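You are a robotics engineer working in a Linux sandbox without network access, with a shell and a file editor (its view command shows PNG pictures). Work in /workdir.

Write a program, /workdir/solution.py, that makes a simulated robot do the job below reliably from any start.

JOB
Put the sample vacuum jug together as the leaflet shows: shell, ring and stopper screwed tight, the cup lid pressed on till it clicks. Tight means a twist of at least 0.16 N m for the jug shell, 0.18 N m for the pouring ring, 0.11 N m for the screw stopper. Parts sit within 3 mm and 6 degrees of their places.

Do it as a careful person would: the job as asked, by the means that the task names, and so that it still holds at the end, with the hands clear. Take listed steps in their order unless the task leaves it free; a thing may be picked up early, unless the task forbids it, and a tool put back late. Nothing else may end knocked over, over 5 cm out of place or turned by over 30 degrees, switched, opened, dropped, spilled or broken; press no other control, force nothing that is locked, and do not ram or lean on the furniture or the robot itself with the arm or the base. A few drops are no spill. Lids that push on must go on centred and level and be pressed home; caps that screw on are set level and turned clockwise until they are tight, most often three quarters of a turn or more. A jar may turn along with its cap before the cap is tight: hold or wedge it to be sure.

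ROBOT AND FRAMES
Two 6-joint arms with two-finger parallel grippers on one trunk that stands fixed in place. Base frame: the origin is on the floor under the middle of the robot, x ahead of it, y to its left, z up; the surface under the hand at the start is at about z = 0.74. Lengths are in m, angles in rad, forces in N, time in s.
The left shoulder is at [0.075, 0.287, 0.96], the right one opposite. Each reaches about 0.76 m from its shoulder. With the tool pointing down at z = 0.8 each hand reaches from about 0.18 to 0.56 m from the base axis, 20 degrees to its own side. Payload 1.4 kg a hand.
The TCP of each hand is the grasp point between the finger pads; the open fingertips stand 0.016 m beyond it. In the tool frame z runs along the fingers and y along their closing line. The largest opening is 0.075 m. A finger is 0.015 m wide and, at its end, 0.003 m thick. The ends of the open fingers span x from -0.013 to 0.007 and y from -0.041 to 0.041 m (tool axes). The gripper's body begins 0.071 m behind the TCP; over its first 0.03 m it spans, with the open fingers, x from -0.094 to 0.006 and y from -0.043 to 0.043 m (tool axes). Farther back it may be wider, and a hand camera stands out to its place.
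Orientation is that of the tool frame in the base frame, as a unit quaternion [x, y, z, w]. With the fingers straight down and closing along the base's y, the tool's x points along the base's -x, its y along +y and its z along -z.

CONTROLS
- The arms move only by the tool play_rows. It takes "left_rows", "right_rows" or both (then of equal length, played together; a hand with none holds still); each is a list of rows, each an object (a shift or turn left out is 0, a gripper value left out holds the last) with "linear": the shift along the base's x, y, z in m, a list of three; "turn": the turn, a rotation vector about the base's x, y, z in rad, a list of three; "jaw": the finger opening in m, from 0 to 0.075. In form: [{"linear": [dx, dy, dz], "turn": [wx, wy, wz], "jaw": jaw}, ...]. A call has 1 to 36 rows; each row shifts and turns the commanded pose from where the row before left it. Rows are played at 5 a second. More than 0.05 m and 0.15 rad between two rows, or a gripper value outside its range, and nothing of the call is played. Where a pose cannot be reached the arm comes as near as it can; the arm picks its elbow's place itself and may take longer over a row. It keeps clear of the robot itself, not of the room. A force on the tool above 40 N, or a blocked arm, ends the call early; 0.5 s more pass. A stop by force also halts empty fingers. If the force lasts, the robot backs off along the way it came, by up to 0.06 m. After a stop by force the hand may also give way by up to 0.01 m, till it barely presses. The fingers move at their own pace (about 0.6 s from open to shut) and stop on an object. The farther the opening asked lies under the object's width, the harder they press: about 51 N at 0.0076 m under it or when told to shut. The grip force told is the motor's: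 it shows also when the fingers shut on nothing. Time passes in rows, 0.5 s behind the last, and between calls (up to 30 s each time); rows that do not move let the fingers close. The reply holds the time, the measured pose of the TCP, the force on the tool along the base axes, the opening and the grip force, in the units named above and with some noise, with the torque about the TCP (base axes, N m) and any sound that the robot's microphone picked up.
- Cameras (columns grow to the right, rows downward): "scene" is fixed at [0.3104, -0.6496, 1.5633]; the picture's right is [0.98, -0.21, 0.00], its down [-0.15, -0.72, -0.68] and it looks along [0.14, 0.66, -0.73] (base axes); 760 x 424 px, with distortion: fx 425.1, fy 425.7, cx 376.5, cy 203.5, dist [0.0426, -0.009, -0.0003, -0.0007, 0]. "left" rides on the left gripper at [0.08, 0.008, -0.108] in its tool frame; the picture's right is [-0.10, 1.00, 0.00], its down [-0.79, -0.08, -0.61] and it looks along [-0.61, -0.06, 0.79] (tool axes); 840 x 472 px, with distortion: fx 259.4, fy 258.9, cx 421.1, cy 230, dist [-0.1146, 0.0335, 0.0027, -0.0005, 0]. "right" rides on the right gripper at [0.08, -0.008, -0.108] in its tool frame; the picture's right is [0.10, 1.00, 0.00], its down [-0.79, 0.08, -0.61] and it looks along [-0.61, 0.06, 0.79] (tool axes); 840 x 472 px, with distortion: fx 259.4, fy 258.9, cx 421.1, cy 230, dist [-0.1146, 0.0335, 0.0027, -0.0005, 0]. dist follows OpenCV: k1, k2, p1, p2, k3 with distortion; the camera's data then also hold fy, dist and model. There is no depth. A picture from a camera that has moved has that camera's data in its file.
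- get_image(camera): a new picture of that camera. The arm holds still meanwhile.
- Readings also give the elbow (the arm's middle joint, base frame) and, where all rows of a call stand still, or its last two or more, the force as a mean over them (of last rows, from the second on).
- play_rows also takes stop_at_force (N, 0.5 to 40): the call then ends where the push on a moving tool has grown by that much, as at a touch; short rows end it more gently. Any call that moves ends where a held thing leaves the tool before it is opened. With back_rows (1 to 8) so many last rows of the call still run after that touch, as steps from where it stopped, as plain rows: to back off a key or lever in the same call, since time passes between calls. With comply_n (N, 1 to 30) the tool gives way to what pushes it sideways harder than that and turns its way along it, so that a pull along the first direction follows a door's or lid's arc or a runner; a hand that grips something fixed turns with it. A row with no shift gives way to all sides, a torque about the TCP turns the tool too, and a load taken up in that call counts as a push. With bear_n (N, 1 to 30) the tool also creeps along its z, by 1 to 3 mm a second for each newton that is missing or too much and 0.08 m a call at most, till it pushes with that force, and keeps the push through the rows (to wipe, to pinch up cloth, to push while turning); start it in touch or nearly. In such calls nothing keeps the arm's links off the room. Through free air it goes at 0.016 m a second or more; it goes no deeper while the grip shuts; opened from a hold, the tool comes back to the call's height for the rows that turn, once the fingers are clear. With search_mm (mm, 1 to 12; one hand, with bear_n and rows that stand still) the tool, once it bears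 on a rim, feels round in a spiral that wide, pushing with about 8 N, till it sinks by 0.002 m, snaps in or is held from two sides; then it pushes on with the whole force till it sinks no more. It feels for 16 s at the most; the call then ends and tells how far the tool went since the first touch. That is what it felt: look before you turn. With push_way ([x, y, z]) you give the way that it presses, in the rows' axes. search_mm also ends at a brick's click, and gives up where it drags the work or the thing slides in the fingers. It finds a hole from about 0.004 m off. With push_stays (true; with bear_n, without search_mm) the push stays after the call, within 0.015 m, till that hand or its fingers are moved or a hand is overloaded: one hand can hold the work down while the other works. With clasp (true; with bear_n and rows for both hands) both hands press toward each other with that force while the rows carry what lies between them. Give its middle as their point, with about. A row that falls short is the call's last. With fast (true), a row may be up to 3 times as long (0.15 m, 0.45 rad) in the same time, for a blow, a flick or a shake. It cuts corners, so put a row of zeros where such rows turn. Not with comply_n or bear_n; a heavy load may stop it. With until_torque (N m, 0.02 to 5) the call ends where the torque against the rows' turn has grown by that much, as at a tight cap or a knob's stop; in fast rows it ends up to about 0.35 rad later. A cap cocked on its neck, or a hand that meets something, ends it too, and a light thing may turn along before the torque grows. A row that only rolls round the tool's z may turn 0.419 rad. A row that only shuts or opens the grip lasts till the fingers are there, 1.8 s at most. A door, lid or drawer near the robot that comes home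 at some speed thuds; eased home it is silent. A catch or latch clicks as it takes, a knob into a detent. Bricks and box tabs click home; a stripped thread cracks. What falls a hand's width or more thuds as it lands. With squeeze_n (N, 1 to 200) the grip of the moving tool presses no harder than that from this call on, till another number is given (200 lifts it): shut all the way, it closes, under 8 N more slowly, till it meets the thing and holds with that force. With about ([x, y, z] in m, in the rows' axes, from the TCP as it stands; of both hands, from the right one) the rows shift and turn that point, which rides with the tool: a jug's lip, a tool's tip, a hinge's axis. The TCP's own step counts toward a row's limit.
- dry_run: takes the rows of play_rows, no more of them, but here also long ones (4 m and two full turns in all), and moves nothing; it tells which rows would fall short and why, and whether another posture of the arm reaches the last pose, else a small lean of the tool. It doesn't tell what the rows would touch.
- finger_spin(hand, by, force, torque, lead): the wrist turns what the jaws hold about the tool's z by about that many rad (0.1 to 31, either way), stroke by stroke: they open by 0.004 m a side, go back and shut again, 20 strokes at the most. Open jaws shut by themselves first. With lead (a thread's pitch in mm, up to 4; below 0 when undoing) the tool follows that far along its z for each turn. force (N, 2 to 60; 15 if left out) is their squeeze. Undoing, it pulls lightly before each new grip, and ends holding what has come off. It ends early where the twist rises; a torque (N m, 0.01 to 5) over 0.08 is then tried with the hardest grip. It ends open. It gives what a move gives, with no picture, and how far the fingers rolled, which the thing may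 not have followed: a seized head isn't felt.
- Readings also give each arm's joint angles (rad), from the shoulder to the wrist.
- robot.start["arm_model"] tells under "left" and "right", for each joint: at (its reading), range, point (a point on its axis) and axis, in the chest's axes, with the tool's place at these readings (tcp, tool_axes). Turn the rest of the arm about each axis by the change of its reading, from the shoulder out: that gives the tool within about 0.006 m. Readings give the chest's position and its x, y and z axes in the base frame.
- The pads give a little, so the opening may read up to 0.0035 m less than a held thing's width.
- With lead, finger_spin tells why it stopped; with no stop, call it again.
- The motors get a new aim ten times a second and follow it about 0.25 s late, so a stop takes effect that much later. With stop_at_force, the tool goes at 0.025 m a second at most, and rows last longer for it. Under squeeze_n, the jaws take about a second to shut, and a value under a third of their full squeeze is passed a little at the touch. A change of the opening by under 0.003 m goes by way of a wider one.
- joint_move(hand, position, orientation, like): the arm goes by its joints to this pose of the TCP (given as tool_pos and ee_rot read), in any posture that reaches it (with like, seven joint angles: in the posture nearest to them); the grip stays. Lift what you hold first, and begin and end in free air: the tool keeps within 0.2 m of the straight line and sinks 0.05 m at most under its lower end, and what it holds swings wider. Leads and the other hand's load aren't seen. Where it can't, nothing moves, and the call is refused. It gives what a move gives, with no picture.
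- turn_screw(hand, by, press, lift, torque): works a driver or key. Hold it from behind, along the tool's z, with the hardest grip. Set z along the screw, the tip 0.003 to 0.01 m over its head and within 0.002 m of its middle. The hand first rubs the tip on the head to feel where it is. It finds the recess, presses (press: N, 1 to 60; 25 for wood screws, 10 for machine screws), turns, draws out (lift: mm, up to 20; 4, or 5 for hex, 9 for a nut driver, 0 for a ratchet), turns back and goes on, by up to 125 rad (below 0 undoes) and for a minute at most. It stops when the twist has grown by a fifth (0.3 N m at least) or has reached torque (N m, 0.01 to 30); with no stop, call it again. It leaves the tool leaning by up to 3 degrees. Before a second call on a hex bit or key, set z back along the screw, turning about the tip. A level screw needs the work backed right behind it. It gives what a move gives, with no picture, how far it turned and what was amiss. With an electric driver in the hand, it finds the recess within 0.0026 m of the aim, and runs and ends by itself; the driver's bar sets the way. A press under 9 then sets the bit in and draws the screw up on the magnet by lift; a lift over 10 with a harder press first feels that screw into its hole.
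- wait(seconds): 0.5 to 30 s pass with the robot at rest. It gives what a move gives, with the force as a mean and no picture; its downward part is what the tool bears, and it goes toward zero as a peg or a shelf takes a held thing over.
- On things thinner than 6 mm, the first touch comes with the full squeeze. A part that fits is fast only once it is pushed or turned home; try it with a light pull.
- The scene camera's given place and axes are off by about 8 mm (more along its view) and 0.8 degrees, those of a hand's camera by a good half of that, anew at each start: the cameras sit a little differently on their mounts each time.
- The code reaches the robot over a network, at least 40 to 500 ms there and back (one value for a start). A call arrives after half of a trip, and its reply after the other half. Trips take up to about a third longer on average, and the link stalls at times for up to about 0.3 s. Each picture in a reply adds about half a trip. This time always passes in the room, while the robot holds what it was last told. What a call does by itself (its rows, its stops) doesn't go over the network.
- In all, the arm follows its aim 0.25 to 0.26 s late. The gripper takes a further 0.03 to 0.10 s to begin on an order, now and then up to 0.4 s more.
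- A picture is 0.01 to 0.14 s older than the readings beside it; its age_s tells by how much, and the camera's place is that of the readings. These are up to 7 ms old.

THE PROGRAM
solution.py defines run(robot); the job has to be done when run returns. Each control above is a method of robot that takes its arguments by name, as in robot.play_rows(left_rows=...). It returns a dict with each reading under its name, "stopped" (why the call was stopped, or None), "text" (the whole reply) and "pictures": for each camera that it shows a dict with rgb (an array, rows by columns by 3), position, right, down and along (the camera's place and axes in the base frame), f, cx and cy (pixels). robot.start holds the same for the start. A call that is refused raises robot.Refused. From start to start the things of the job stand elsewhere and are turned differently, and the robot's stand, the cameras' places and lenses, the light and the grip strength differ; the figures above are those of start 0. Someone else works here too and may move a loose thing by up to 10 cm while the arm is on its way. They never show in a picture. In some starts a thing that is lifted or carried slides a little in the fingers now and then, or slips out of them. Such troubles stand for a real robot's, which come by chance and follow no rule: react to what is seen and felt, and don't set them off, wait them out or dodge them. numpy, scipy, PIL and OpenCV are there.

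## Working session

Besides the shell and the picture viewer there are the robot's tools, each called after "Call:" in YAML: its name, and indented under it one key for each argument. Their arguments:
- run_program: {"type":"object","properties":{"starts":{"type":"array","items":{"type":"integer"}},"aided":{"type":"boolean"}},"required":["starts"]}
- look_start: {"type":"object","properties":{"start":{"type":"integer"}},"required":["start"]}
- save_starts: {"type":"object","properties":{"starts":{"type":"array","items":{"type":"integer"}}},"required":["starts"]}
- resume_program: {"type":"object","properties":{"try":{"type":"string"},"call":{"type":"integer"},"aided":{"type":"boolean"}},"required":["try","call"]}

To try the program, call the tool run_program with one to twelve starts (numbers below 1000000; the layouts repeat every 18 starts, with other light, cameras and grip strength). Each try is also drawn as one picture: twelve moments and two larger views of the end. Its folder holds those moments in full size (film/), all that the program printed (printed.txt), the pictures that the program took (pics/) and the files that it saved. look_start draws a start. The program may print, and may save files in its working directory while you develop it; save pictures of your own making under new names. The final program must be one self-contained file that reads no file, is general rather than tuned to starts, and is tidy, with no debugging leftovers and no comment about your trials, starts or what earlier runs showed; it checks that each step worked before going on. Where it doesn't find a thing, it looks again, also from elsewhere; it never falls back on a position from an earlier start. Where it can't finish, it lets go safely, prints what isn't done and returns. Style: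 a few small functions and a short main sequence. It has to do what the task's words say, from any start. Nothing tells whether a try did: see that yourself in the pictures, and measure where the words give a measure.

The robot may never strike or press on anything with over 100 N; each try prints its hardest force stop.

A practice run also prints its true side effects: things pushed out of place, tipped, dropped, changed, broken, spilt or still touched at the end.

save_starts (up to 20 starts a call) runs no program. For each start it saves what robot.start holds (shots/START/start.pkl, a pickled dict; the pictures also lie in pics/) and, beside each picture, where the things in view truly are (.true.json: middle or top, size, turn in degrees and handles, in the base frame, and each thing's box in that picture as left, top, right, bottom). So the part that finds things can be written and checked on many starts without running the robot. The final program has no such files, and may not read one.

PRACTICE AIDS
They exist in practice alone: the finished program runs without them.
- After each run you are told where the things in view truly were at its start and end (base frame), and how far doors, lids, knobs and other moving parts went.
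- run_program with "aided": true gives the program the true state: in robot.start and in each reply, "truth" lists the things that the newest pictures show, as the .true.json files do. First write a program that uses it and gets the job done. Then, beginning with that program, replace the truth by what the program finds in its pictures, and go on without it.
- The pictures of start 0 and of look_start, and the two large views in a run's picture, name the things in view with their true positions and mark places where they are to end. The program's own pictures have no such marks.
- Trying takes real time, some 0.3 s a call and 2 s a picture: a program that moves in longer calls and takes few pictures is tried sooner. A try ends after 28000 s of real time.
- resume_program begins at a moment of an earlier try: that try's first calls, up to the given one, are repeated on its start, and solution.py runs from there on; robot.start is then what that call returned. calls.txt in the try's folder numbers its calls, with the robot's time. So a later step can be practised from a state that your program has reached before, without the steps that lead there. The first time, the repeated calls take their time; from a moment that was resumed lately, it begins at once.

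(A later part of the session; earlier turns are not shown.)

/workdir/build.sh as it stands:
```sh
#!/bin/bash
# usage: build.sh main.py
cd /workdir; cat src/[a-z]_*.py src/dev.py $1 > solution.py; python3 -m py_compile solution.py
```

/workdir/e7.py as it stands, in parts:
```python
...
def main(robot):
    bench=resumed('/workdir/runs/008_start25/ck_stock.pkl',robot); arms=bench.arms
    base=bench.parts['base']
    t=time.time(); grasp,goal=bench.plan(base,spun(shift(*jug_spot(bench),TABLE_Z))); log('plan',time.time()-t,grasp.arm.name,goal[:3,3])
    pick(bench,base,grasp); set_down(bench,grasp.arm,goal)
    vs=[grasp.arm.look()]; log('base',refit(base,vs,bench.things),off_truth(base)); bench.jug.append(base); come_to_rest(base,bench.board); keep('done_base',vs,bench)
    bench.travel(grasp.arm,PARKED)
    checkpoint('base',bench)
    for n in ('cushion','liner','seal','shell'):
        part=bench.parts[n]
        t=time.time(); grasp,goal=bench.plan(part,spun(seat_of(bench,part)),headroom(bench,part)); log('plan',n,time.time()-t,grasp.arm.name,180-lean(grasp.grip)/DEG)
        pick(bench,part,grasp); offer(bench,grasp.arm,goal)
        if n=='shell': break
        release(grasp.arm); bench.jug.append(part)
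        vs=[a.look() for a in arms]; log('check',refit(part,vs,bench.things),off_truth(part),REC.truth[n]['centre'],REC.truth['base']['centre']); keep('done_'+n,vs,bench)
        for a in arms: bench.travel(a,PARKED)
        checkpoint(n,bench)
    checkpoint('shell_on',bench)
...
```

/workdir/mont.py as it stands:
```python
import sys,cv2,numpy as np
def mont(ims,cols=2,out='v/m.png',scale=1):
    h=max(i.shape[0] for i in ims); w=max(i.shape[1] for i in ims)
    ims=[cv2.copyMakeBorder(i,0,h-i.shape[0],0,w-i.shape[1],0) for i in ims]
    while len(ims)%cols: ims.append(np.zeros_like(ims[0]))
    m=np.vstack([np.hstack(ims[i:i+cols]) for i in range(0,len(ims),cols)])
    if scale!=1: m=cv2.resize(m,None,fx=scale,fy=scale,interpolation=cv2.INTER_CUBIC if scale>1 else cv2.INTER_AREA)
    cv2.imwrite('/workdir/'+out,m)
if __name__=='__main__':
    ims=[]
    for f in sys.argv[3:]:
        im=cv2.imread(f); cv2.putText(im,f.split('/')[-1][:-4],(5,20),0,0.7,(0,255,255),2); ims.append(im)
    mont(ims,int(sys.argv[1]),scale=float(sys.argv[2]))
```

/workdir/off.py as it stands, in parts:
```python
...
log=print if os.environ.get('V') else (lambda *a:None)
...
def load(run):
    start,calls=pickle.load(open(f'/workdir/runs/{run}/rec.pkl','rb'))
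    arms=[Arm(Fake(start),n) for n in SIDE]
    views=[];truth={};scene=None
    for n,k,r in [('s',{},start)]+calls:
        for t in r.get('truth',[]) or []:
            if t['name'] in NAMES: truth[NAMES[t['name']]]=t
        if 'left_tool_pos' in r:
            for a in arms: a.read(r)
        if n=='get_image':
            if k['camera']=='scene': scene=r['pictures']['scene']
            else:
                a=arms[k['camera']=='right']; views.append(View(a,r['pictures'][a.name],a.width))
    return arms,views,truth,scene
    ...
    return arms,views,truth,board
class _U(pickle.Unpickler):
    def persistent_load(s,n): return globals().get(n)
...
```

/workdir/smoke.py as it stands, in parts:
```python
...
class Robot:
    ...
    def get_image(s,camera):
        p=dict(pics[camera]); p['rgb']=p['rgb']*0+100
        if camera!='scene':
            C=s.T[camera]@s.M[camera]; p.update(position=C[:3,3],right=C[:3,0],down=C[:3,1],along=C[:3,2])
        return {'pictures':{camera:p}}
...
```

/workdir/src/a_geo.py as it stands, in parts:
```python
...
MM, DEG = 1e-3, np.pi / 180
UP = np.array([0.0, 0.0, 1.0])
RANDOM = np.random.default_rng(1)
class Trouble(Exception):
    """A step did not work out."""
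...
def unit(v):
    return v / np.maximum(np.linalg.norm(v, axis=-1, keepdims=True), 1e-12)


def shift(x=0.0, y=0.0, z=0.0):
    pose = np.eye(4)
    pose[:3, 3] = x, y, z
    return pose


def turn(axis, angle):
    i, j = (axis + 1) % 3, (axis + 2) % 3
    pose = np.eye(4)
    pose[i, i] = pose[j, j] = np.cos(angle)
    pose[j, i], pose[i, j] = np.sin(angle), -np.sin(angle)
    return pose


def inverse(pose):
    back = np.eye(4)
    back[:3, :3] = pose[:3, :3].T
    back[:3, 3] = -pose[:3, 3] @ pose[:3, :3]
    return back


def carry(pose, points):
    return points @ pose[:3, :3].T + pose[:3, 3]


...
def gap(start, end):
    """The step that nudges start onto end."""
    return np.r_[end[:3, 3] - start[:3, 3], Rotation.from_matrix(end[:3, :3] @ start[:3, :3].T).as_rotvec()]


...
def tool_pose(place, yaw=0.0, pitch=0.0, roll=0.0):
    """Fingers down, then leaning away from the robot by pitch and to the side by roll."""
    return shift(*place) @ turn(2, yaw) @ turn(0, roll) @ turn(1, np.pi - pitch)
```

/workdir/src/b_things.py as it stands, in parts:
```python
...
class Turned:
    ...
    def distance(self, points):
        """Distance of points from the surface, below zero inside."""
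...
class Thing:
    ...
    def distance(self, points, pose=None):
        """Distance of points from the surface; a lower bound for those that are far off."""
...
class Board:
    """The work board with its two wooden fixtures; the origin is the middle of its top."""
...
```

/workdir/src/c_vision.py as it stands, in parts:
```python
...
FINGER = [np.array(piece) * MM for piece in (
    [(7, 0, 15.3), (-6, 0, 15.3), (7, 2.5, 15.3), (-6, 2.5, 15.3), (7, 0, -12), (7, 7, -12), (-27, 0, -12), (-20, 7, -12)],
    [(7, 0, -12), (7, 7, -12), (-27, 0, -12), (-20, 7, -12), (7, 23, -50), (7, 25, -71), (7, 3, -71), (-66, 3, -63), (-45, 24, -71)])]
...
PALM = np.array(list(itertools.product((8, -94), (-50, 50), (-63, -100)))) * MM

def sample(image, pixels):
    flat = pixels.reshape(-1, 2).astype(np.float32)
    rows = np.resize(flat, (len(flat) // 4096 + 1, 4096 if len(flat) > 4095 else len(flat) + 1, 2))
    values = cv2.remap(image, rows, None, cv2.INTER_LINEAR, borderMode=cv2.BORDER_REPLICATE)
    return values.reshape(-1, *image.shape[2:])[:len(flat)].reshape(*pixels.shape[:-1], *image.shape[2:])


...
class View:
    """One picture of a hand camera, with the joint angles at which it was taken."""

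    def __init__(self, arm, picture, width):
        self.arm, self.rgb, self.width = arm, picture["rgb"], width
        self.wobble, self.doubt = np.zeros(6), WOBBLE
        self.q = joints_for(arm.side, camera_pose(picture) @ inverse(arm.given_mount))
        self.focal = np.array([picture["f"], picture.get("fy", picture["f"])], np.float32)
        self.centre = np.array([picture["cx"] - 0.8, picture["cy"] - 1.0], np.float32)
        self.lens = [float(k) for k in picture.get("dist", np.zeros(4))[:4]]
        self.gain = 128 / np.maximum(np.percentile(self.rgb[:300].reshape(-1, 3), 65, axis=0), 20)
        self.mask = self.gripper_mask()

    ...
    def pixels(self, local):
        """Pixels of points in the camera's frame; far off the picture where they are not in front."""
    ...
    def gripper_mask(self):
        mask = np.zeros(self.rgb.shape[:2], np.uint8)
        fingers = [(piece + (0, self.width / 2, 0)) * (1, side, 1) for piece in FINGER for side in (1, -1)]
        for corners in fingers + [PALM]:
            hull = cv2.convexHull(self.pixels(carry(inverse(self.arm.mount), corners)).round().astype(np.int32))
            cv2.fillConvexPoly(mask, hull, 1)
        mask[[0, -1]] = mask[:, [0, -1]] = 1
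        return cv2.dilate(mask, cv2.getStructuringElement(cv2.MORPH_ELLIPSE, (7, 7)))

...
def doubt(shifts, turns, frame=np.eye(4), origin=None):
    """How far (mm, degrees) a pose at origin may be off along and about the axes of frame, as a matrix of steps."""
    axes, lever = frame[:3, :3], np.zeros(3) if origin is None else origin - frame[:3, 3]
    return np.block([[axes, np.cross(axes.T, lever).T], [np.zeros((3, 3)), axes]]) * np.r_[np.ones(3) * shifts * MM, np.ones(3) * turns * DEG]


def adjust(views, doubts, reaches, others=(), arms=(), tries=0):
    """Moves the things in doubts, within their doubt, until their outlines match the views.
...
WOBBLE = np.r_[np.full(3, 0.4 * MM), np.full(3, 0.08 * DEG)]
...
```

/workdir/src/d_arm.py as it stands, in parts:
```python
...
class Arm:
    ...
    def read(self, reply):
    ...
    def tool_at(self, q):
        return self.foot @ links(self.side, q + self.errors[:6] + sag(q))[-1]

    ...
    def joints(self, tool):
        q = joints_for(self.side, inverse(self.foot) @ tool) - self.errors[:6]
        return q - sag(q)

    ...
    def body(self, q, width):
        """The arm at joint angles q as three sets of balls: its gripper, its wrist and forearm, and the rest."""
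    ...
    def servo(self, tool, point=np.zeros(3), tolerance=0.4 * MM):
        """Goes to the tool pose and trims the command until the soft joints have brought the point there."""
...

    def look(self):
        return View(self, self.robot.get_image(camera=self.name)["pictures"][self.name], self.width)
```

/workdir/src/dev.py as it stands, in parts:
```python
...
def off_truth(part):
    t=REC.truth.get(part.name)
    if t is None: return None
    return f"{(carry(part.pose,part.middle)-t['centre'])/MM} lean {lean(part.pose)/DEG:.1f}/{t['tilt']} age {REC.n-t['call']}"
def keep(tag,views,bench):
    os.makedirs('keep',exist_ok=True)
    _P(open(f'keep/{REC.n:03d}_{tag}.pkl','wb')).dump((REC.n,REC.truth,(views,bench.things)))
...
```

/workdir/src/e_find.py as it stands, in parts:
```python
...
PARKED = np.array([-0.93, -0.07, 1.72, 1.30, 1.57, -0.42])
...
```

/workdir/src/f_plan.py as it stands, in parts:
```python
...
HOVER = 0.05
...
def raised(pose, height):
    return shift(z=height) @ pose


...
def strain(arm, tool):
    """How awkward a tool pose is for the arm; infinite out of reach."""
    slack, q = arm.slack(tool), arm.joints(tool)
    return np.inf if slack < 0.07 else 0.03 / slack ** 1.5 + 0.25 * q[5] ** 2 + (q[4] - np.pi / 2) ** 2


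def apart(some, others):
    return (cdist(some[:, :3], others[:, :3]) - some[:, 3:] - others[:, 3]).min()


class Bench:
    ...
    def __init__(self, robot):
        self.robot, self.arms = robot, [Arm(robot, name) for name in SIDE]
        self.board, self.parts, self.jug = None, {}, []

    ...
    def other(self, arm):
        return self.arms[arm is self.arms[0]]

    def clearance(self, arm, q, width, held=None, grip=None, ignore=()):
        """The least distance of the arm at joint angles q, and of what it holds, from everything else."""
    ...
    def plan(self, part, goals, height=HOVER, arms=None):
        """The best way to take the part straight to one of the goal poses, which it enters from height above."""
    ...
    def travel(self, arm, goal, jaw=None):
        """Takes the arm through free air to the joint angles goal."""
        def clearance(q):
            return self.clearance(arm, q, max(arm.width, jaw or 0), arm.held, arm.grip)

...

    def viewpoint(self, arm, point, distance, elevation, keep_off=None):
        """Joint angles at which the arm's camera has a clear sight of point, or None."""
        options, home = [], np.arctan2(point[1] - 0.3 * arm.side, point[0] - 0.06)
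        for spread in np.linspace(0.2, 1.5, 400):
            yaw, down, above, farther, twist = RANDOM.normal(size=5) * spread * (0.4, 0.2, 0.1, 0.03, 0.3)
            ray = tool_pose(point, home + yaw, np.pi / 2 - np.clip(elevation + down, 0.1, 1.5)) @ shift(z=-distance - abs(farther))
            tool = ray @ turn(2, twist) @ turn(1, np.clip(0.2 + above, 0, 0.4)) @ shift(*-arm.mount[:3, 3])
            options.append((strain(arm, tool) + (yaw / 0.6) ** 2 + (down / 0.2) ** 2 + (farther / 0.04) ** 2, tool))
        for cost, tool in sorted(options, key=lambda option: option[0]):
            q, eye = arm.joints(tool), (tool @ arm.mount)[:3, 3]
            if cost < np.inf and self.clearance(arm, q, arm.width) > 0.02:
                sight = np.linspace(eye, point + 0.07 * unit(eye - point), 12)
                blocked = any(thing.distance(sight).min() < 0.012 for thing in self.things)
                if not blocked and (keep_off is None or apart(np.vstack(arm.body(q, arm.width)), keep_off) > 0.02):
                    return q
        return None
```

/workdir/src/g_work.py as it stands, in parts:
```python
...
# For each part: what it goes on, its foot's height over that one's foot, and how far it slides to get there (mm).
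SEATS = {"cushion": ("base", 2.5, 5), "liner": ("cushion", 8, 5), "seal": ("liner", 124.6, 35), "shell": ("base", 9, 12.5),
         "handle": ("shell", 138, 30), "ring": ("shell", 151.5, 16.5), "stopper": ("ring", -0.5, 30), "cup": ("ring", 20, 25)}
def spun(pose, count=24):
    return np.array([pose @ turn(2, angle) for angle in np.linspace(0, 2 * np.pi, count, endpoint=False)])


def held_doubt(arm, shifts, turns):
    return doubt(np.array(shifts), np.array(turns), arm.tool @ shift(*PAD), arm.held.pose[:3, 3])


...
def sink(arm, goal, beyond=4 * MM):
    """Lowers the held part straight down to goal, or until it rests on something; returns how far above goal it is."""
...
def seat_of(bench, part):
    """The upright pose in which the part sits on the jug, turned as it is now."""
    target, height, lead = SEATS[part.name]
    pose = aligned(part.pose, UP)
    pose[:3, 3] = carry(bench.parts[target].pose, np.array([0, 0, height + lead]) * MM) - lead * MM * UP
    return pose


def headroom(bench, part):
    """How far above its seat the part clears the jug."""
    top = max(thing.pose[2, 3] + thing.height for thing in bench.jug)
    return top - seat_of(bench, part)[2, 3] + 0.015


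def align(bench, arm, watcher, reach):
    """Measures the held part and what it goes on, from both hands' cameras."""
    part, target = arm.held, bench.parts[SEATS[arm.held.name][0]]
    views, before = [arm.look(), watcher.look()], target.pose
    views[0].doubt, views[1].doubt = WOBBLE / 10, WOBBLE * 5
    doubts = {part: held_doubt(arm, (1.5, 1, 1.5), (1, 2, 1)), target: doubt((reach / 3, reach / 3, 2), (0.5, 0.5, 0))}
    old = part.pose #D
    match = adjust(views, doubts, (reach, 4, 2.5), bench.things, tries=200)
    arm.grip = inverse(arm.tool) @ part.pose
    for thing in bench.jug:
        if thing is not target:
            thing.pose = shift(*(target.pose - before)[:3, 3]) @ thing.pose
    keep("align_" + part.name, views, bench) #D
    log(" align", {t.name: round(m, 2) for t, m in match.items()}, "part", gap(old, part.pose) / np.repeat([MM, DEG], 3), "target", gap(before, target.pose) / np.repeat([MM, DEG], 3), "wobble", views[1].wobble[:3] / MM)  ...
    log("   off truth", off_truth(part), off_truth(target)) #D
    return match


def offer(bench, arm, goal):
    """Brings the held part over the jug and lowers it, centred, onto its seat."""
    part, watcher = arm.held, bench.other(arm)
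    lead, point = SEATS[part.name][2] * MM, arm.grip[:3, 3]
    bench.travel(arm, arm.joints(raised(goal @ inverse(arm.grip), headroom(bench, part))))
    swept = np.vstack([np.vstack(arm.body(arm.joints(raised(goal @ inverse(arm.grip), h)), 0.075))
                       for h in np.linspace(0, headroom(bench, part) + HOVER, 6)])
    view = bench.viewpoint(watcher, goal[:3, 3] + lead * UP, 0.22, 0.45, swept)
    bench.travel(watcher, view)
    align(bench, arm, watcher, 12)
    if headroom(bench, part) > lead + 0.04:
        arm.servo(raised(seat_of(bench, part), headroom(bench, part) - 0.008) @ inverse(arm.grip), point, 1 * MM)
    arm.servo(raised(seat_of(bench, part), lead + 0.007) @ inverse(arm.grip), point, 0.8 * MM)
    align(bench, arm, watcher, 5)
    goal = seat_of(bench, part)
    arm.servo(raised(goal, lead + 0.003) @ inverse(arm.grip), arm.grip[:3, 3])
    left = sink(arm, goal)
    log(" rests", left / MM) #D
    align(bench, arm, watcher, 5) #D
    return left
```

```bash
cd /workdir && tail -22 /tmp/smoke/out.txt | cut -c1-170
```

```text
    try: main(robot)
         ~~~~^^^^^^^
  File "/workdir/solution.py", line 1228, in main
    pick(bench,part,grasp); offer(bench,grasp.arm,goal)
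                            ~~~~~^^^^^^^^^^^^^^^^^^^^^^
  File "/workdir/solution.py", line 1097, in offer
    bench.travel(watcher, view)
    ~~~~~~~~~~~~^^^^^^^^^^^^^^^
  File "/workdir/solution.py", line 960, in travel
    ends = [(end, clearance(end) - 0.002) for end in (start, goal)]
                  ~~~~~~~~~^^^^^
  File "/workdir/solution.py", line 940, in clearance
    return self.clearance(arm, q, max(arm.width, jaw or 0), arm.held, arm.grip)
           ~~~~~~~~~~~~~~^^^^^^^^^^^^^^^^^^^^^^^^^^^^^^^^^^^^^^^^^^^^^^^^^^^^^^
  File "/workdir/solution.py", line 897, in clearance
    gripper, forearm, rest = arm.body(q, width)
                             ~~~~~~~~^^^^^^^^^^
  File "/workdir/solution.py", line 656, in body
    shoulder, elbow, _, hand, tool = (self.foot @ link for link in links(self.side, q + self.errors[:6] + sag(q)))
                                                                                    ~~^~~~~~~~~~~~~~~~~
TypeError: unsupported operand type(s) for +: 'NoneType' and 'float'
```

```bash
cd /workdir && python3 - <<'EOF'
p='src/f_plan.py'; s=open(p).read()
a=s.index('    def viewpoint(self')
s=s[:a]+'''    def viewpoint(self, arm, point, distance, elevation, across=np.zeros(3), keep_off=None):
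        """Joint angles at which the arm's camera has a clear sight of point, best from square across the given way."""
        options, home = [], np.arctan2(point[1] - 0.3 * arm.side, point[0] - 0.06)
        for spread in np.linspace(0.3, 1.5, 2500):
            yaw, down, farther, twist = RANDOM.normal(size=4) * spread * (0.7, 0.2, 0.04, 1.0)
            ray = tool_pose(point, home + yaw, np.pi / 2 - np.clip(elevation + down, 0.1, 1.5)) @ shift(z=-distance - abs(farther))
            tool = ray @ turn(2, twist + np.pi / 2) @ turn(0, -0.33) @ turn(1, RANDOM.uniform(-0.55, 0.55)) @ inverse(arm.mount)
            options.append((strain(arm, tool) + 3 * (ray[:3, 2] @ across) ** 2 + (down / 0.2) ** 2 + (farther / 0.05) ** 2, tool))
        for cost, tool in sorted(options, key=lambda option: option[0]):
            q, eye = arm.joints(tool), (tool @ arm.mount)[:3, 3]
            if cost < np.inf and (keep_off is None or apart(np.vstack(arm.body(q, arm.width)), keep_off) > 0.02):
                sight = np.linspace(eye, point + 0.07 * unit(eye - point), 12)
                if self.clearance(arm, q, arm.width) > 0.02 and all(thing.distance(sight).min() > 0.015 for thing in self.things):
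                    return q
        raise Trouble("no place for a camera")

    def look(self, arm):
        """A picture from the arm's camera, with both grippers masked out."""
        return View(arm, self.other(arm), self.robot.get_image(camera=arm.name)["pictures"][arm.name])


'''
open(p,'w').write(s)
p='src/d_arm.py'; s=open(p).read()
a=s.index('    def look(self):')
s=s[:a].rstrip()+'\n\n\n'
open(p,'w').write(s)
p='src/c_vision.py'; s=open(p).read()
s=s.replace('''    def __init__(self, arm, picture, width):
        self.arm, self.rgb, self.width = arm, picture["rgb"], width
''','''    def __init__(self, arm, other, picture):
        self.arm, self.rgb, self.width = arm, picture["rgb"], arm.width
        self.other_gripper = [carry(other.tool, piece) for piece in gripper_pieces(other.width)]
''')
s=s.replace('''        fingers = [(piece + (0, self.width / 2, 0)) * (1, side, 1) for piece in FINGER for side in (1, -1)]
        for corners in fingers + [PALM]:
            hull = cv2.convexHull(self.pixels(carry(inverse(self.arm.mount), corners)).round().astype(np.int32))
            cv2.fillConvexPoly(mask, hull, 1)
''','''        others = [piece for piece in (carry(inverse(self.pose), piece) for piece in self.other_gripper) if piece[:, 2].min() > 0.02]
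        for corners in [carry(inverse(self.arm.mount), piece) for piece in gripper_pieces(self.width)] + others:
            cv2.fillConvexPoly(mask, cv2.convexHull(self.pixels(corners).round().astype(np.int32)), 1)
''')
s=s.replace('''def sample(image, pixels):''','''def gripper_pieces(width):
    return [(piece + (0, width / 2, 0)) * (1, side, 1) for piece in FINGER for side in (1, -1)] + [PALM]


def sample(image, pixels):''')
open(p,'w').write(s)
import re
for p in ('src/g_work.py','src/h_main.py','e7.py'):
    s=open(p).read()
    s=re.sub(r'([a-z\.]+)\.look\(\)',r'bench.look(\1)',s)
    s=s.replace("view = bench.viewpoint(watcher, goal[:3, 3] + lead * UP, 0.22, 0.45, swept)","view = bench.viewpoint(watcher, goal[:3, 3] + lead * UP, 0.2, 0.45, unit((goal @ inverse(arm.grip))[:3, 0] * (1, 1, 0)), swept)")
    open(p,'w').write(s)
s=open('off.py').read()
s=s.replace("View(a,r['pictures'][a.name],a.width)","View(a,arms[k['camera']!='right'],r['pictures'][a.name])")
open('off.py','w').write(s)
EOF
python3 - <<'EOF'
from off import *
arms,views,truth,scene=load('004_start0'); a=arms[0]
ray=tool_pose((.3,.1,.8),0,np.pi/2-.5)@shift(z=-.2)
for tw in (np.pi/2,-np.pi/2):
  for sx in (.33,-.33):
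    cam=ray@turn(2,tw)@turn(0,sx); tool=cam@inverse(a.mount); print(tw,sx,tool[:3,0],tool[:3,2],views[0].pixels(carry(inverse(cam),np.array([.3,.1,.8]))))
EOF
```

```text
1.5707963267948966 0.33 [-0.992 -0.097 -0.084] [ 0.084  0.001 -0.996] [420.285 316.774]
1.5707963267948966 -0.33 [-0.732 -0.097 -0.674] [ 0.677  0.001 -0.736] [420.285 141.718]
-1.5707963267948966 0.33 [-0.466  0.097  0.88 ] [ 0.884 -0.001  0.468] [420.285 316.774]
-1.5707963267948966 -0.33 [0.172 0.097 0.98 ] [ 0.985 -0.001 -0.172] [420.285 141.718]
```

```bash
cd /workdir && ./build.sh e7.py && time python3 smoke.py 008_start25 32 4
```

```text
EXC
33
    raise Trouble("no place for a camera")
solution.Trouble: no place for a camera


real	0m6.800s
user	0m6.744s
sys	0m0.207s
```

```bash
cd /workdir && cut -c1-150 /tmp/smoke/out.txt | head -20
```

```text
[32] plan 1.151655912399292 left [0.26 0.   0.74]
[34] pick base match 0.0 moved [0. 0. 0. 0. 0. 0.] off truth [ 0.147  0.168 -0.25 ] lean 0.0/0 age 9
[37]  at grasp [-0.277  0.345 -0.2    0.045  0.121  0.125] [0 0 0] [-0.47   0.616 -0.361  0.084  0.225  0.232]
[38]  closed 0.04 50 [-0.277  0.345 -0.2    0.045  0.121  0.125] [0 0 0]
[40]  held 0.0 0.04 [0. 0. 0. 0. 0. 0.] off truth [ 0.147  0.168 49.749] lean 0.0/0 age 15
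[44]   sink 5.8 [-0.169  0.327 -0.287  0.129 -0.029  0.124] [0 0 0] [0 0 0]
[45]   sink 3.3 [-0.101  0.196 -0.288  0.129 -0.029  0.124] [0 0 0] [0 0 0]
[46]   sink 0.8 [-0.061  0.118 -0.288  0.129 -0.029  0.124] [0 0 0] [0 0 0]
[47]   sink -1.7 [-0.037  0.071 -0.288  0.129 -0.029  0.124] [0 0 0] [0 0 0]
[48]   sink -4.2 [-0.022  0.043 -0.288  0.129 -0.029  0.124] [0 0 0] [0 0 0]
[49]   sink -6.7 [-0.013  0.026 -0.288  0.129 -0.029  0.124] [0 0 0] [0 0 0]
[50]   sink -9.2 [-0.008  0.015 -0.288  0.129 -0.029  0.124] [0 0 0] [0 0 0]
[54] base 0.0 [-294.901 -269.701  -17.887] lean 0.3/0 age 29
[55] checkpoint base
[55] plan cushion 1.7154178619384766 left 14.520309719892708
[57] pick cushion match 0.0 moved [0. 0. 0. 0. 0. 0.] off truth [0.679 0.43  0.5  ] lean 0.0/0 age 25
[60]  at grasp [-0.277  0.348 -0.204  0.057  0.127  0.114] [0 0 0] [-0.47   0.621 -0.373  0.106  0.235  0.212]
[61]  closed 0.04 50 [-0.277  0.348 -0.204  0.057  0.127  0.114] [0 0 0]
[63]  held 0.0 0.04 [0. 0. 0. 0. 0. 0.] off truth [ 0.679  0.429 50.499] lean 0.0/0 age 31
[65] Traceback (most recent call last):
```

```bash
cd /workdir && cat >> off.py <<'EOF'
def ck(path):
    n,truth,b=_U(open(path,'rb')).load(); b.board=Board(b.board.pose)
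    for p in b.parts.values(): p.__init__(p.name,p.pose)
    return b,truth
EOF
sed -i 's/^class _U(pickle.Unpickler):/class _U(pickle.Unpickler):  # dev/' off.py
cat > t24.py <<'EOF'
from off import *
b,truth=ck('/tmp/smoke/ck_base.pkl'); part=b.parts['cushion']
grasp,goal=b.plan(part,spun(seat_of(b,part)),headroom(b,part)); arm=grasp.arm; w=b.other(arm)
arm.q=arm.joints(raised(goal@inverse(grasp.grip),headroom(b,part))); part.pose=raised(goal,headroom(b,part)); print(arm.q, arm.tool)
swept = np.vstack([np.vstack(arm.body(arm.joints(raised(goal @ inverse(grasp.grip), h)), 0.075)) for h in np.linspace(0, headroom(b, part) + HOVER, 6)])
point=goal[:3,3]+.005*UP; home=np.arctan2(point[1] - 0.3 * w.side, point[0] - 0.06); R=[]
for spread in np.linspace(0.3, 1.5, 1500):
    yaw, down, farther, twist = RANDOM.normal(size=4) * spread * (0.7, 0.2, 0.04, 1.0)
    ray = tool_pose(point, home + yaw, np.pi / 2 - np.clip(.45 + down, 0.1, 1.5)) @ shift(z=-.2 - abs(farther))
    tool = ray @ turn(2, twist + np.pi / 2) @ turn(0, -0.33) @ turn(1, RANDOM.uniform(-0.55, 0.55)) @ inverse(w.mount)
    q=w.joints(tool)
    if strain(w,tool)<np.inf:
        g,f,r=w.body(q,.075)
        R.append([yaw,down,farther,twist,strain(w,tool),apart(np.vstack([g,f,r]),swept),b.clearance(w,q,.075),apart(g,r),(b.board.distance(g[:,:3])-g[:,3]).min()])
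R=np.array(R); print(len(R),(R[:,5:]>.02).mean(0)); print(R[np.argsort(-R[:,5:7].min(1))[:8]])
EOF
python3 t24.py
```

```text
[ 1.001  0.428  2.089  0.261  1.581 -0.043] [[-0.515  0.838  0.179  0.258]
 [ 0.792  0.545 -0.275  0.003]
 [-0.328  0.    -0.945  0.796]
 [ 0.     0.     0.     1.   ]]
1092 [0.119 0.    0.995 0.042]
[[-0.098  0.161 -0.106  1.031  1.532  0.033  0.019  0.022  0.019]
 [ 0.65   0.133  0.051  0.756  0.417  0.016  0.014  0.135  0.014]
 [ 0.765  0.154  0.042  0.829  0.222  0.038  0.011  0.162  0.011]
 [ 0.194  0.179 -0.1    1.05   0.699  0.009  0.007  0.04   0.007]
 [ 0.047  0.319 -0.092  0.725  0.158  0.006  0.011  0.065  0.012]
 [ 1.032  0.163 -0.055  0.911  0.546  0.013  0.005  0.168  0.036]
 [ 0.629  0.195 -0.014  1.261  0.384  0.029  0.002  0.148  0.002]
 [ 0.621  0.06  -0.041  0.779  0.389  0.034  0.     0.13   0.   ]]
```

```bash
cd /workdir && python3 - <<'EOF'
p='src/f_plan.py'; s=open(p).read()
s=s.replace("* spread * (0.7, 0.2, 0.04, 1.0)","* spread * (0.7, 0.2, 0.08, 1.0)").replace("RANDOM.uniform(-0.55, 0.55)) @ inverse(arm.mount)","RANDOM.uniform(-0.8, 0.8)) @ inverse(arm.mount)").replace("(farther / 0.05) ** 2, tool))","(farther / 0.07) ** 2, tool))")
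open(p,'w').write(s)
EOF
cat > t24.py <<'EOF'
from off import *
for spot in ((.26,0),(.29,0),(.32,0),(.26,.1),(.3,-.1)):
    b,truth=ck('/tmp/smoke/ck_base.pkl'); part=b.parts['cushion']; b.parts['base'].pose=shift(*spot,.74)
    grasp,goal=b.plan(part,spun(seat_of(b,part)),headroom(b,part)); arm=grasp.arm; w=b.other(arm)
    arm.q=arm.joints(raised(goal@inverse(grasp.grip),headroom(b,part))); part.pose=raised(goal,headroom(b,part))
    swept = np.vstack([np.vstack(arm.body(arm.joints(raised(goal @ inverse(grasp.grip), h)), 0.075)) for h in np.linspace(0, headroom(b, part) + HOVER, 6)])
    point=goal[:3,3]+.005*UP; ac=unit((goal @ inverse(grasp.grip))[:3, 0] * (1, 1, 0))
    for i in range(2):
        t=time.time(); q=b.viewpoint(w,point,.2,.45,ac,swept); e=(w.tool_at(q)@w.mount)[:3,3]-point
        print(spot,q,np.linalg.norm(e).round(2),np.arcsin(unit(e)[2]).round(2),(unit(e*(1,1,0))@ac).round(2),round(time.time()-t,1))
EOF
python3 t24.py
```

```text
(0.26, 0) [ 0.442  1.177  0.872  1.439  1.2   -0.31 ] 0.26 0.64 -1.0 1.1
(0.26, 0) [ 0.402 -0.466  2.905 -0.321  1.124 -0.767] 0.31 0.51 -0.85 1.2
(0.29, 0) [ 1.101 -0.389  2.58   0.286  2.268  0.013] 0.32 0.69 -0.28 1.2
(0.29, 0) [ 0.456 -0.383  2.641  0.259  1.271 -0.351] 0.33 0.55 -0.53 1.4
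(0.32, 0) [ 0.473 -0.348  2.743 -0.133  1.489 -0.354] 0.31 0.52 -0.46 1.6
(0.32, 0) [ 0.306 -0.056  2.384  0.485  0.916 -0.631] 0.32 0.54 -0.51 1.1
(0.26, 0.1) [0.515 0.407 2.2   0.358 1.151 0.621] 0.27 0.6 -0.68 1.2
(0.26, 0.1) [ 0.573  0.372  2.419 -0.254  1.204  0.253] 0.25 0.33 -0.76 0.8
(0.3, -0.1) [1.584 0.25  1.937 1.364 2.34  0.481] 0.37 0.85 0.46 1.2Traceback (most recent call last):
  File "/workdir/t24.py", line 9, in <module>
    t=time.time(); q=b.viewpoint(w,point,.2,.45,ac,swept); e=(w.tool_at(q)@w.mount)[:3,3]-point
                     ~~~~~~~~~~~^^^^^^^^^^^^^^^^^^^^^^^^^
  File "/workdir/src/f_plan.py", line 139, in viewpoint
    raise Trouble("no place for a camera")
off.Trouble: no place for a camera
```

```bash
cd /workdir && python3 - <<'EOF'
import re
p='src/f_plan.py'; s=open(p).read()
a=s.index('    def viewpoint(self')
s=s[:a]+'''    def viewpoint(self, arm, point, distance, elevation):
        """Joint angles at which the arm's camera has a clear sight of point, or None."""
        options, home = [], np.arctan2(point[1] - 0.3 * arm.side, point[0] - 0.06)
        for spread in np.linspace(0.3, 1.5, 600):
            yaw, down, farther, twist = RANDOM.normal(size=4) * spread * (0.7, 0.2, 0.08, 1.0)
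            ray = tool_pose(point, home + yaw, np.pi / 2 - np.clip(elevation + down, 0.1, 1.5)) @ shift(z=-distance - abs(farther))
            tool = ray @ turn(2, twist + np.pi / 2) @ turn(0, -0.33) @ turn(1, RANDOM.uniform(-0.5, 0.5)) @ inverse(arm.mount)
            options.append((strain(arm, tool) + (down / 0.2) ** 2 + (farther / 0.07) ** 2, tool))
        for cost, tool in sorted(options, key=lambda option: option[0]):
            q, eye = arm.joints(tool), (tool @ arm.mount)[:3, 3]
            sight = np.linspace(eye, point + 0.09 * unit(eye - point), 12)
            if cost < np.inf and self.clearance(arm, q, arm.width) > 0.025 and all(thing.distance(sight).min() > 0.01 for thing in self.things):
                return q
        return None


'''
open(p,'w').write(s)
p='src/d_arm.py'; s=open(p).read()
s=s.rstrip()+'''

    def look(self):
        return View(self, self.robot.get_image(camera=self.name)["pictures"][self.name])


'''
open(p,'w').write(s)
p='src/c_vision.py'; s=open(p).read()
s=s.replace("def __init__(self, arm, other, picture):","def __init__(self, arm, picture):").replace('''        self.other_gripper = [carry(other.tool, piece) for piece in gripper_pieces(other.width)]
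''','')
s=s.replace('''        others = [piece for piece in (carry(inverse(self.pose), piece) for piece in self.other_gripper) if piece[:, 2].min() > 0.02]
        for corners in [carry(inverse(self.arm.mount), piece) for piece in gripper_pieces(self.width)] + others:
            cv2.fillConvexPoly(mask, cv2.convexHull(self.pixels(corners).round().astype(np.int32)), 1)
''','''        fingers = [(piece + (0, self.width / 2, 0)) * (1, side, 1) for piece in FINGER for side in (1, -1)]
        for corners in fingers + [PALM]:
            hull = cv2.convexHull(self.pixels(carry(inverse(self.arm.mount), corners)).round().astype(np.int32))
            cv2.fillConvexPoly(mask, hull, 1)
''')
s=s.replace('''def gripper_pieces(width):
    return [(piece + (0, width / 2, 0)) * (1, side, 1) for piece in FINGER for side in (1, -1)] + [PALM]


''','')
open(p,'w').write(s)
for p in ('src/g_work.py','src/h_main.py','e7.py'):
    s=open(p).read()
    s=re.sub(r'bench\.look\(([a-z\.]+)\)',r'\1.look()',s)
    open(p,'w').write(s)
s=open('off.py').read()
s=s.replace("View(a,arms[k['camera']!='right'],r['pictures'][a.name])","View(a,r['pictures'][a.name])")
open('off.py','w').write(s)
p='src/g_work.py'; s=open(p).read()
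s=s.replace('"liner": ("cushion", 8, 5)','"liner": ("base", 10.5, 5)')
a=s.index('def align(bench')
s=s[:a]+'''def align(bench, arm, reach):
    """Measures the held part and what it goes on in one picture."""
    part, target = arm.held, bench.parts[SEATS[arm.held.name][0]]
    view, before = arm.look(), target.pose
    view.doubt = WOBBLE / 10
    doubts = {part: held_doubt(arm, (1.5, 1, 1.5), (1, 2, 1)), target: doubt((reach / 3, reach / 3, 1.2), (0.3, 0.3, 0))}
    old = part.pose #D
    match = adjust([view], doubts, (reach, 4, 2.5), bench.things, tries=200)
    arm.grip = inverse(arm.tool) @ part.pose
    for thing in bench.jug:
        if thing is not target:
            thing.pose = shift(*(target.pose - before)[:3, 3]) @ thing.pose
    keep("align_" + part.name, [view], bench) #D
    log(" align", {t.name: round(float(m), 2) for t, m in match.items()}, "part", gap(old, part.pose) / np.repeat([MM, DEG], 3), "target", gap(before, target.pose) / np.repeat([MM, DEG], 3)) #D
    log("   off truth", off_truth(part), off_truth(target)) #D
    return match


def offer(bench, arm, goal):
    """Brings the held part over the jug and lowers it, centred, onto its seat."""
    part = arm.held
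    lead, point = SEATS[part.name][2] * MM, arm.grip[:3, 3]
    bench.travel(arm, arm.joints(raised(goal @ inverse(arm.grip), headroom(bench, part) + 0.015)))
    align(bench, arm, 12)
    if headroom(bench, part) > lead + 0.04:
        arm.servo(raised(seat_of(bench, part), headroom(bench, part) - 0.008) @ inverse(arm.grip), point, 1 * MM)
    arm.servo(raised(seat_of(bench, part), lead + 0.012) @ inverse(arm.grip), point, 0.8 * MM)
    align(bench, arm, 5)
    goal = seat_of(bench, part)
    arm.servo(raised(goal, lead + 0.003) @ inverse(arm.grip), arm.grip[:3, 3])
    left = sink(arm, goal)
    log(" rests", left / MM) #D
    align(bench, arm, 5) #D
    return left


'''
open(p,'w').write(s)
s=open('e7.py').read()
s=s.replace("vs=[a.look() for a in arms]","vs=[grasp.arm.look()]").replace("for a in arms: bench.travel(a,PARKED)","bench.travel(grasp.arm,PARKED)")
open('e7.py','w').write(s)
EOF
./build.sh e7.py && time python3 smoke.py 008_start25 32 4
```

```text
106
[173]  align {'shell': 0.0, 'base': 0.0} part [0. 0. 0. 0. 0. 0.] target [0. 0. 0. 0. 0. 0.]
[173]    off truth [-210.138 -637.495   -8.671] lean 0.1/0 age 141 [-294.826 -269.426   -9.25 ] lean 0.0/0 age 148
[173] checkpoint shell_on

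real	0m9.254s
user	0m9.107s
sys	0m0.292s
```

Call:
resume_program:
  try: "008_start25"
  call: 32
  aided: true

```text
start 25: the program ran to its end; ended at 284 s after 189 calls; force stops 0; side effects: vj shell is still touched; picture: runs/009_start25/film.png
truly, at the start (base frame, m): rubber cushion middle [0.503, 0.443, 0.755], turned 50.0 degrees; silvered glass liner middle [0.604, 0.383, 0.829], turned -171.0 degrees; neck seal middle [0.52, -0.104, 0.755], turned 11.0 degrees; jug handle middle [0.63, -0.086, 0.763], turned 77.0 degrees; jug shell middle [0.47, 0.638, 0.833], turned -143.0 degrees; pouring ring middle [0.356, 0.331, 0.755], turned 169.0 degrees; screw stopper middle [0.383, 0.196, 0.763], turned 46.0 degrees; cup lid middle [0.476, 0.07, 0.766], turned 170.0 degrees; tea towel middle [0.373, -0.247, 0.78], its own corners [[0.345, -0.214, 0.745], [0.468, -0.292, 0.745], [0.437, -0.208, 0.745], [0.272, -0.221, 0.745]], 17% lying open; jug base middle [0.555, 0.27, 0.76], turned -90.0 degrees; blue towel tub middle [0.39, -0.265, 0.767], turned -90.0 degrees; grey work board middle [0.605, 0.27, 0.8], turned -90.0 degrees
truly, at the end (base frame, m): rubber cushion middle [0.266, -0.005, 0.75], turned -40.0 degrees; silvered glass liner middle [0.266, -0.006, 0.832], turned 129.0 degrees; neck seal middle [0.269, 0.0, 0.91], turned 23.0 degrees; jug handle middle [0.602, -0.076, 0.771], turned 105.0 degrees; jug shell middle [0.268, -0.002, 0.862], turned 127.0 degrees; pouring ring middle [0.356, 0.331, 0.755], turned 169.0 degrees; screw stopper middle [0.383, 0.196, 0.763], turned 46.0 degrees; cup lid middle [0.476, 0.07, 0.766], turned 170.0 degrees; jug base middle [0.266, -0.005, 0.751], turned -170.0 degrees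; tea towel middle [0.373, -0.247, 0.78], its own corners [[0.345, -0.214, 0.745], [0.468, -0.292, 0.745], [0.437, -0.208, 0.745], [0.272, -0.221, 0.745]], 17% lying open; blue towel tub middle [0.39, -0.265, 0.767], turned -90.0 degrees
```

```bash
cd /workdir && cut -c1-190 runs/009_start25/out.txt
```

```text
[32] plan 1.7304816246032715 left [0.26 0.   0.74]
[34] pick base match 0.5456296253707161 moved [-1.536  1.061  0.513  0.549  0.12   0.   ] off truth [-1.367  1.126  0.265] lean 0.6/0 age 0
[43]  at grasp [ 0.145 -0.164  0.693  0.222 -0.21  -0.107] [-0.9  0.6 -0.5] [-0.627  0.592 -1.525  0.156  0.453  0.043]
[44]  closed 0.0015 59.0 [-0.544 -0.162 -1.092  0.219 -0.326 -0.107] [-0.86 -0.31  0.18]
[46]  held 0.42173663989917654 0.0015 [ 0.338  0.606  0.618 -0.429 -0.218  0.014] off truth [-0.872  0.326  1.01 ] lean 1.4/1 age 0
[51]   sink 5.0 [-0.747  1.062 -1.187  0.074 -0.051  0.021] [ 0.5 -1.1  0.2] [0.03 0.02 0.03]
[52]   sink 2.5 [-0.673  1.416 -2.109  0.266  0.077  0.082] [ 0.5  0.4 -0.1] [-0.02  0.01 -0.01]
[53]   sink 0.0 [-2.116  0.699 -3.895  0.386  0.2   -0.093] [-0.4 -0.1  3.7] [ 0.09  0.11 -0.02]
[54]   sink -2.5 [-0.813  1.683 -6.322  0.374  0.306  0.044] [-1.5  0.3  5.2] [ 0.07  0.1  -0.02]
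[58] base 0.5788187023648833 [-2.634  1.206  4.695] lean 0.6/0 age 0
[59] checkpoint base
[59] plan cushion 1.1511027812957764 left 14.520309719892708
[61] pick cushion match 0.6383699221972978 moved [-0.43   0.55  -2.807 -0.568  1.131 -0.   ] off truth [ 0.378  1.045 -2.305] lean 1.3/0 age 0
[72]  at grasp [-1.052 -0.586 -1.191 -0.393  1.491  0.009] [1.9 0.3 3.1] [-7.917 -1.709 -8.326  0.     0.     0.   ]
[73]  closed 0.0552 59.1 [-0.445 -1.24  -0.683 -0.7    1.447  0.053] [0.23 0.2  2.21]
[75]  held 0.4861567530138739 0.0552 [-1.161  0.178  2.123  1.225 -1.517 -0.   ] off truth [-0.462  1.453  0.307] lean 1.8/2 age 0
[77]  align {'cushion': 0.46, 'base': 0.45} part [-0.022  0.211  0.301 -0.158 -0.038 -0.003] target [-0.375 -0.498  4.713 -0.153  0.141 -0.   ]
[77]    off truth [-2.948  1.114  3.897] lean 0.2/1 age 0 [-2.909  1.012  4.462] lean 0.2/0 age 0
[83]  align {'cushion': 0.3, 'base': 0.48} part [-0.23   0.513  0.363 -0.171 -0.102 -0.002] target [-0.279  0.395  0.41  -0.456  0.062 -0.   ]
[83]    off truth [-3.223  0.926  4.069] lean 0.1/1 age 0 [-3.176  1.493  4.869] lean 0.6/0 age 0
[93]   sink 4.8 [ 0.024 -0.94  -0.231 -0.126 -0.19  -0.172] [ 0.5  0.3 -0.5] [0.02 0.   0.  ]
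[94]   sink 2.3 [ 0.125 -0.334 -0.424 -0.062 -0.184 -0.169] [-0.2  0.8 -0.9] [0.03 0.01 0.  ]
[95]   sink -0.2 [-0.062 -0.151 -1.427 -0.11  -0.215 -0.169] [-0.6  0.4  3.5] [-0.06  0.01 -0.05]
[96]   sink -2.7 [-0.295  0.202 -3.7    0.082 -0.092 -0.169] [0.1 0.1 2.2] [-0.02 -0.04  0.01]
[97]   sink -5.2 [ 0.173  1.044 -5.993 -0.028 -0.029 -0.024] [-0.8  2.   5.8] [-0.1  -0.01 -0.02]
[97]  rests 0.7659210203094791
[98]  align {'cushion': 0.21, 'base': 0.48} part [ 0.119 -0.11  -0.658  0.977  0.763 -0.007] target [ 0.285 -1.039 -0.65  -0.121  0.019 -0.   ]
[98]    off truth [-4.228  1.078  3.232] lean 1.3/1 age 0 [-3.887  0.476  4.219] lean 0.8/0 age 0
[102] check 0.5558382128105789 [-3.14   0.322  3.349] lean 0.8/0 age 0 [0.264, -0.002, 0.75] [0.265, -0.002, 0.751]
[103] checkpoint cushion
[103] plan liner 0.7788937091827393 left 32.32451809123344
[105] pick liner match 0.44187313318252563 moved [ 2.233 -0.397 -1.948 -0.038 -1.084 -0.   ] off truth [ 1.663 -0.254 -1.964] lean 1.1/0 age 0
[113]  at grasp [-0.106 -0.005  0.204 -0.043  0.12   0.094] [-0.8 -0.3 -0.1] [-0.334  0.55  -3.18  -0.293  0.392  0.246]
[114]  closed 0.0354 58.7 [-0.364 -0.769  1.907  0.13  -0.087  0.016] [-0.1   0.02 -0.14]
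[116]  held 0.5546987894419078 0.0354 [-2.429  1.419  1.356  0.236  0.766  0.162] off truth [ 1.115  1.481 -0.52 ] lean 1.5/2 age 0
[118]  align {'liner': 0.62, 'base': 0.61} part [-0.194  0.533 -0.804  0.569  0.129 -0.012] target [ 1.33   0.411  0.052 -0.001 -0.04   0.   ]
[118]    off truth [-0.395  0.853  3.147] lean 2.4/3 age 0 [-2.565  0.888  4.271] lean 0.8/0 age 0
[125]  align {'liner': 0.62, 'base': 0.56} part [-0.017 -0.197  0.716 -0.598  0.022 -0.009] target [ 0.438 -0.665  0.154  0.035 -0.03   0.   ]
[125]    off truth [-0.796  0.977  3.483] lean 0.2/1 age 0 [-2.132  0.217  4.425] lean 0.7/0 age 0
[135]   sink 5.1 [-0.372 -0.182 -1.201 -0.02  -0.16  -0.031] [ 0.4  1.  -0.5] [ 0.01 -0.01 -0.01]
[136]   sink 2.6 [ 0.695 -1.161 -1.723 -0.122 -0.298 -0.013] [-0.2  0.3 -1.9] [ 0.01  0.   -0.03]
[137]   sink 0.1 [-0.328  0.322 -2.906  0.023 -0.21  -0.013] [-0.5  0.2 -0.5] [-0.01 -0.01 -0.01]
[138]   sink -2.4 [-0.327  0.139 -3.11   0.032 -0.132  0.083] [0.6 0.9 1. ] [ 0.03  0.01 -0.01]
[139]   sink -4.9 [-1.659  1.549 -5.299  0.412  0.029 -0.127] [0.1 2.2 0.4] [0.08 0.06 0.  ]
[139]  rests 0.40996118806502224
[140]  align {'liner': 0.57, 'base': 0.61} part [ 1.894 -3.733  0.302 -1.714 -1.305  0.096] target [ 0.689 -0.446  0.749 -0.066  0.098 -0.   ]
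[140]    off truth [-0.728 -0.29   3.807] lean 2.5/1 age 0 [-2.425  1.783  5.174] lean 0.8/0 age 0
[144] check 0.5760908203125 [-0.325  0.494  2.658] lean 0.8/0 age 0 [0.265, -0.003, 0.832] [0.266, -0.004, 0.751]
[145] checkpoint liner
[145] plan seal 0.9848239421844482 right 19.536741720488067
[147] pick seal match 0.6491344354091546 moved [-0.917  1.729 -1.484  0.299  0.047 -0.   ] off truth [-2.202  0.973 -1.584] lean 0.3/0 age 0
[154]  at grasp [ 0.38  -0.026  0.053 -0.132  0.137  0.16 ] [ 0.2 -0.5  0.5] [-1.013  2.77  -3.854  0.     0.     0.   ]
[155]  closed 0.0425 58.7 [-0.218 -1.116  0.557  0.015  0.191  0.284] [ 0.18 -0.24  0.3 ]
[157]  held 0.5040139837579413 0.0425 [ 0.773  1.443  0.635  1.065 -0.589  0.163] off truth [-1.774  1.694 -0.871] lean 1.1/1 age 0
[159]  align {'seal': 0.58, 'liner': 0.46} part [-0.594  0.158  0.107 -0.33   0.039  0.003] target [-0.578  0.57  -1.847  0.522  0.181  0.   ]
[159]    off truth [ 0.122 -0.559  1.598] lean 0.4/2 age 0 [-0.649  0.334  0.82 ] lean 0.3/0 age 0
[163]  align {'seal': 0.65, 'liner': 0.49} part [ 0.671 -0.803  0.252 -0.346  0.035 -0.006] target [ 0.463  0.181  0.572  0.245  0.259 -0.   ]
[163]    off truth [ 0.528 -0.519  2.027] lean 0.6/2 age 0 [0.174 0.173 1.393] lean 0.2/0 age 0
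[170]   sink 32.7 [-0.904 -0.924 -3.16  -0.25   0.126  0.008] [-1.4  0.1  3.6] [-0.07  0.07  0.01]
[171]   sink 27.7 [-1.245 -1.286 -8.015 -0.482  0.29   0.008] [-0.7 -0.4  6.2] [-0.12  0.08 -0.01]
[171]  rests 35.68048169117755
[172]  align {'seal': 0.67, 'liner': 0.49} part [-0.365  0.112 -0.02  -0.078 -0.084 -0.001] target [-0.028  0.489 -0.596  0.191  0.187 -0.   ]
[172]    off truth [ 0.464 -0.524  1.551] lean 0.6/1 age 0 [0.408 0.396 0.796] lean 0.4/0 age 0
[176] check 0.24387134891925472 [-1.025 -0.892  9.278] lean 0.5/27 age 0 [0.267, 0.0, 0.912] [0.266, -0.004, 0.751]
[177] checkpoint seal
[177] plan shell 0.47471022605895996 left 26.595017428769296
[179] pick shell match 0.5193743828917782 moved [ 0.352  1.312  1.052  0.671 -0.304  0.   ] off truth [2.21  0.968 1.042] lean 0.7/0 age 0
[190]  at grasp [ 0.663  0.239  1.5   -0.132  0.067 -0.034] [ 0.  -0.3  0.5] [ 0.299 -0.7    2.963  0.29  -0.415 -0.022]
[191]  closed 0.0513 59.2 [ 1.824  1.651  1.064  0.08  -0.272 -0.131] [-0.1   0.32  0.05]
[193]  held 0.6163779004660352 0.0513 [-2.604 -2.821  0.202 -0.468  0.187 -0.072] off truth [2.159 1.044 0.868] lean 0.3/1 age 0
[196]  align {'shell': 0.73, 'base': 0.0} part [-0.565  1.66  -0.007  0.511  0.172 -0.   ] target [ 0. -0.  0. -0. -0.  0.]
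[196]    off truth [-0.256  2.752  4.281] lean 1.5/2 age 0 [-2.568  3.022  3.303] lean 0.8/0 age 0
[210]  align {'shell': 0.65, 'base': 0.6} part [-0.786  0.134 -0.309  0.203  0.269 -0.01 ] target [-2.354 -1.353  0.161 -0.    -0.001  0.   ]
[210]    off truth [-4.189  1.556  1.591] lean 4.0/4 age 0 [-4.922  1.669  3.464] lean 0.8/0 age 0
[220]   sink 22.3 [-5.903  3.871 -5.086  1.804  1.883 -0.192] [0.9 0.6 8.6] [ 0.01 -0.14  0.01]
[220]  rests 27.363340229306974
[221]  align {'shell': 0.67, 'base': 0.47} part [-3.999  6.139  0.139  2.043  1.566  0.09 ] target [-1.427 -1.463  0.363 -0.001  0.024 -0.   ]
[221]    off truth [-5.795  1.483  2.215] lean 0.4/2 age 0 [-6.345  1.206  3.827] lean 0.8/0 age 0
[221] checkpoint shell_on
```

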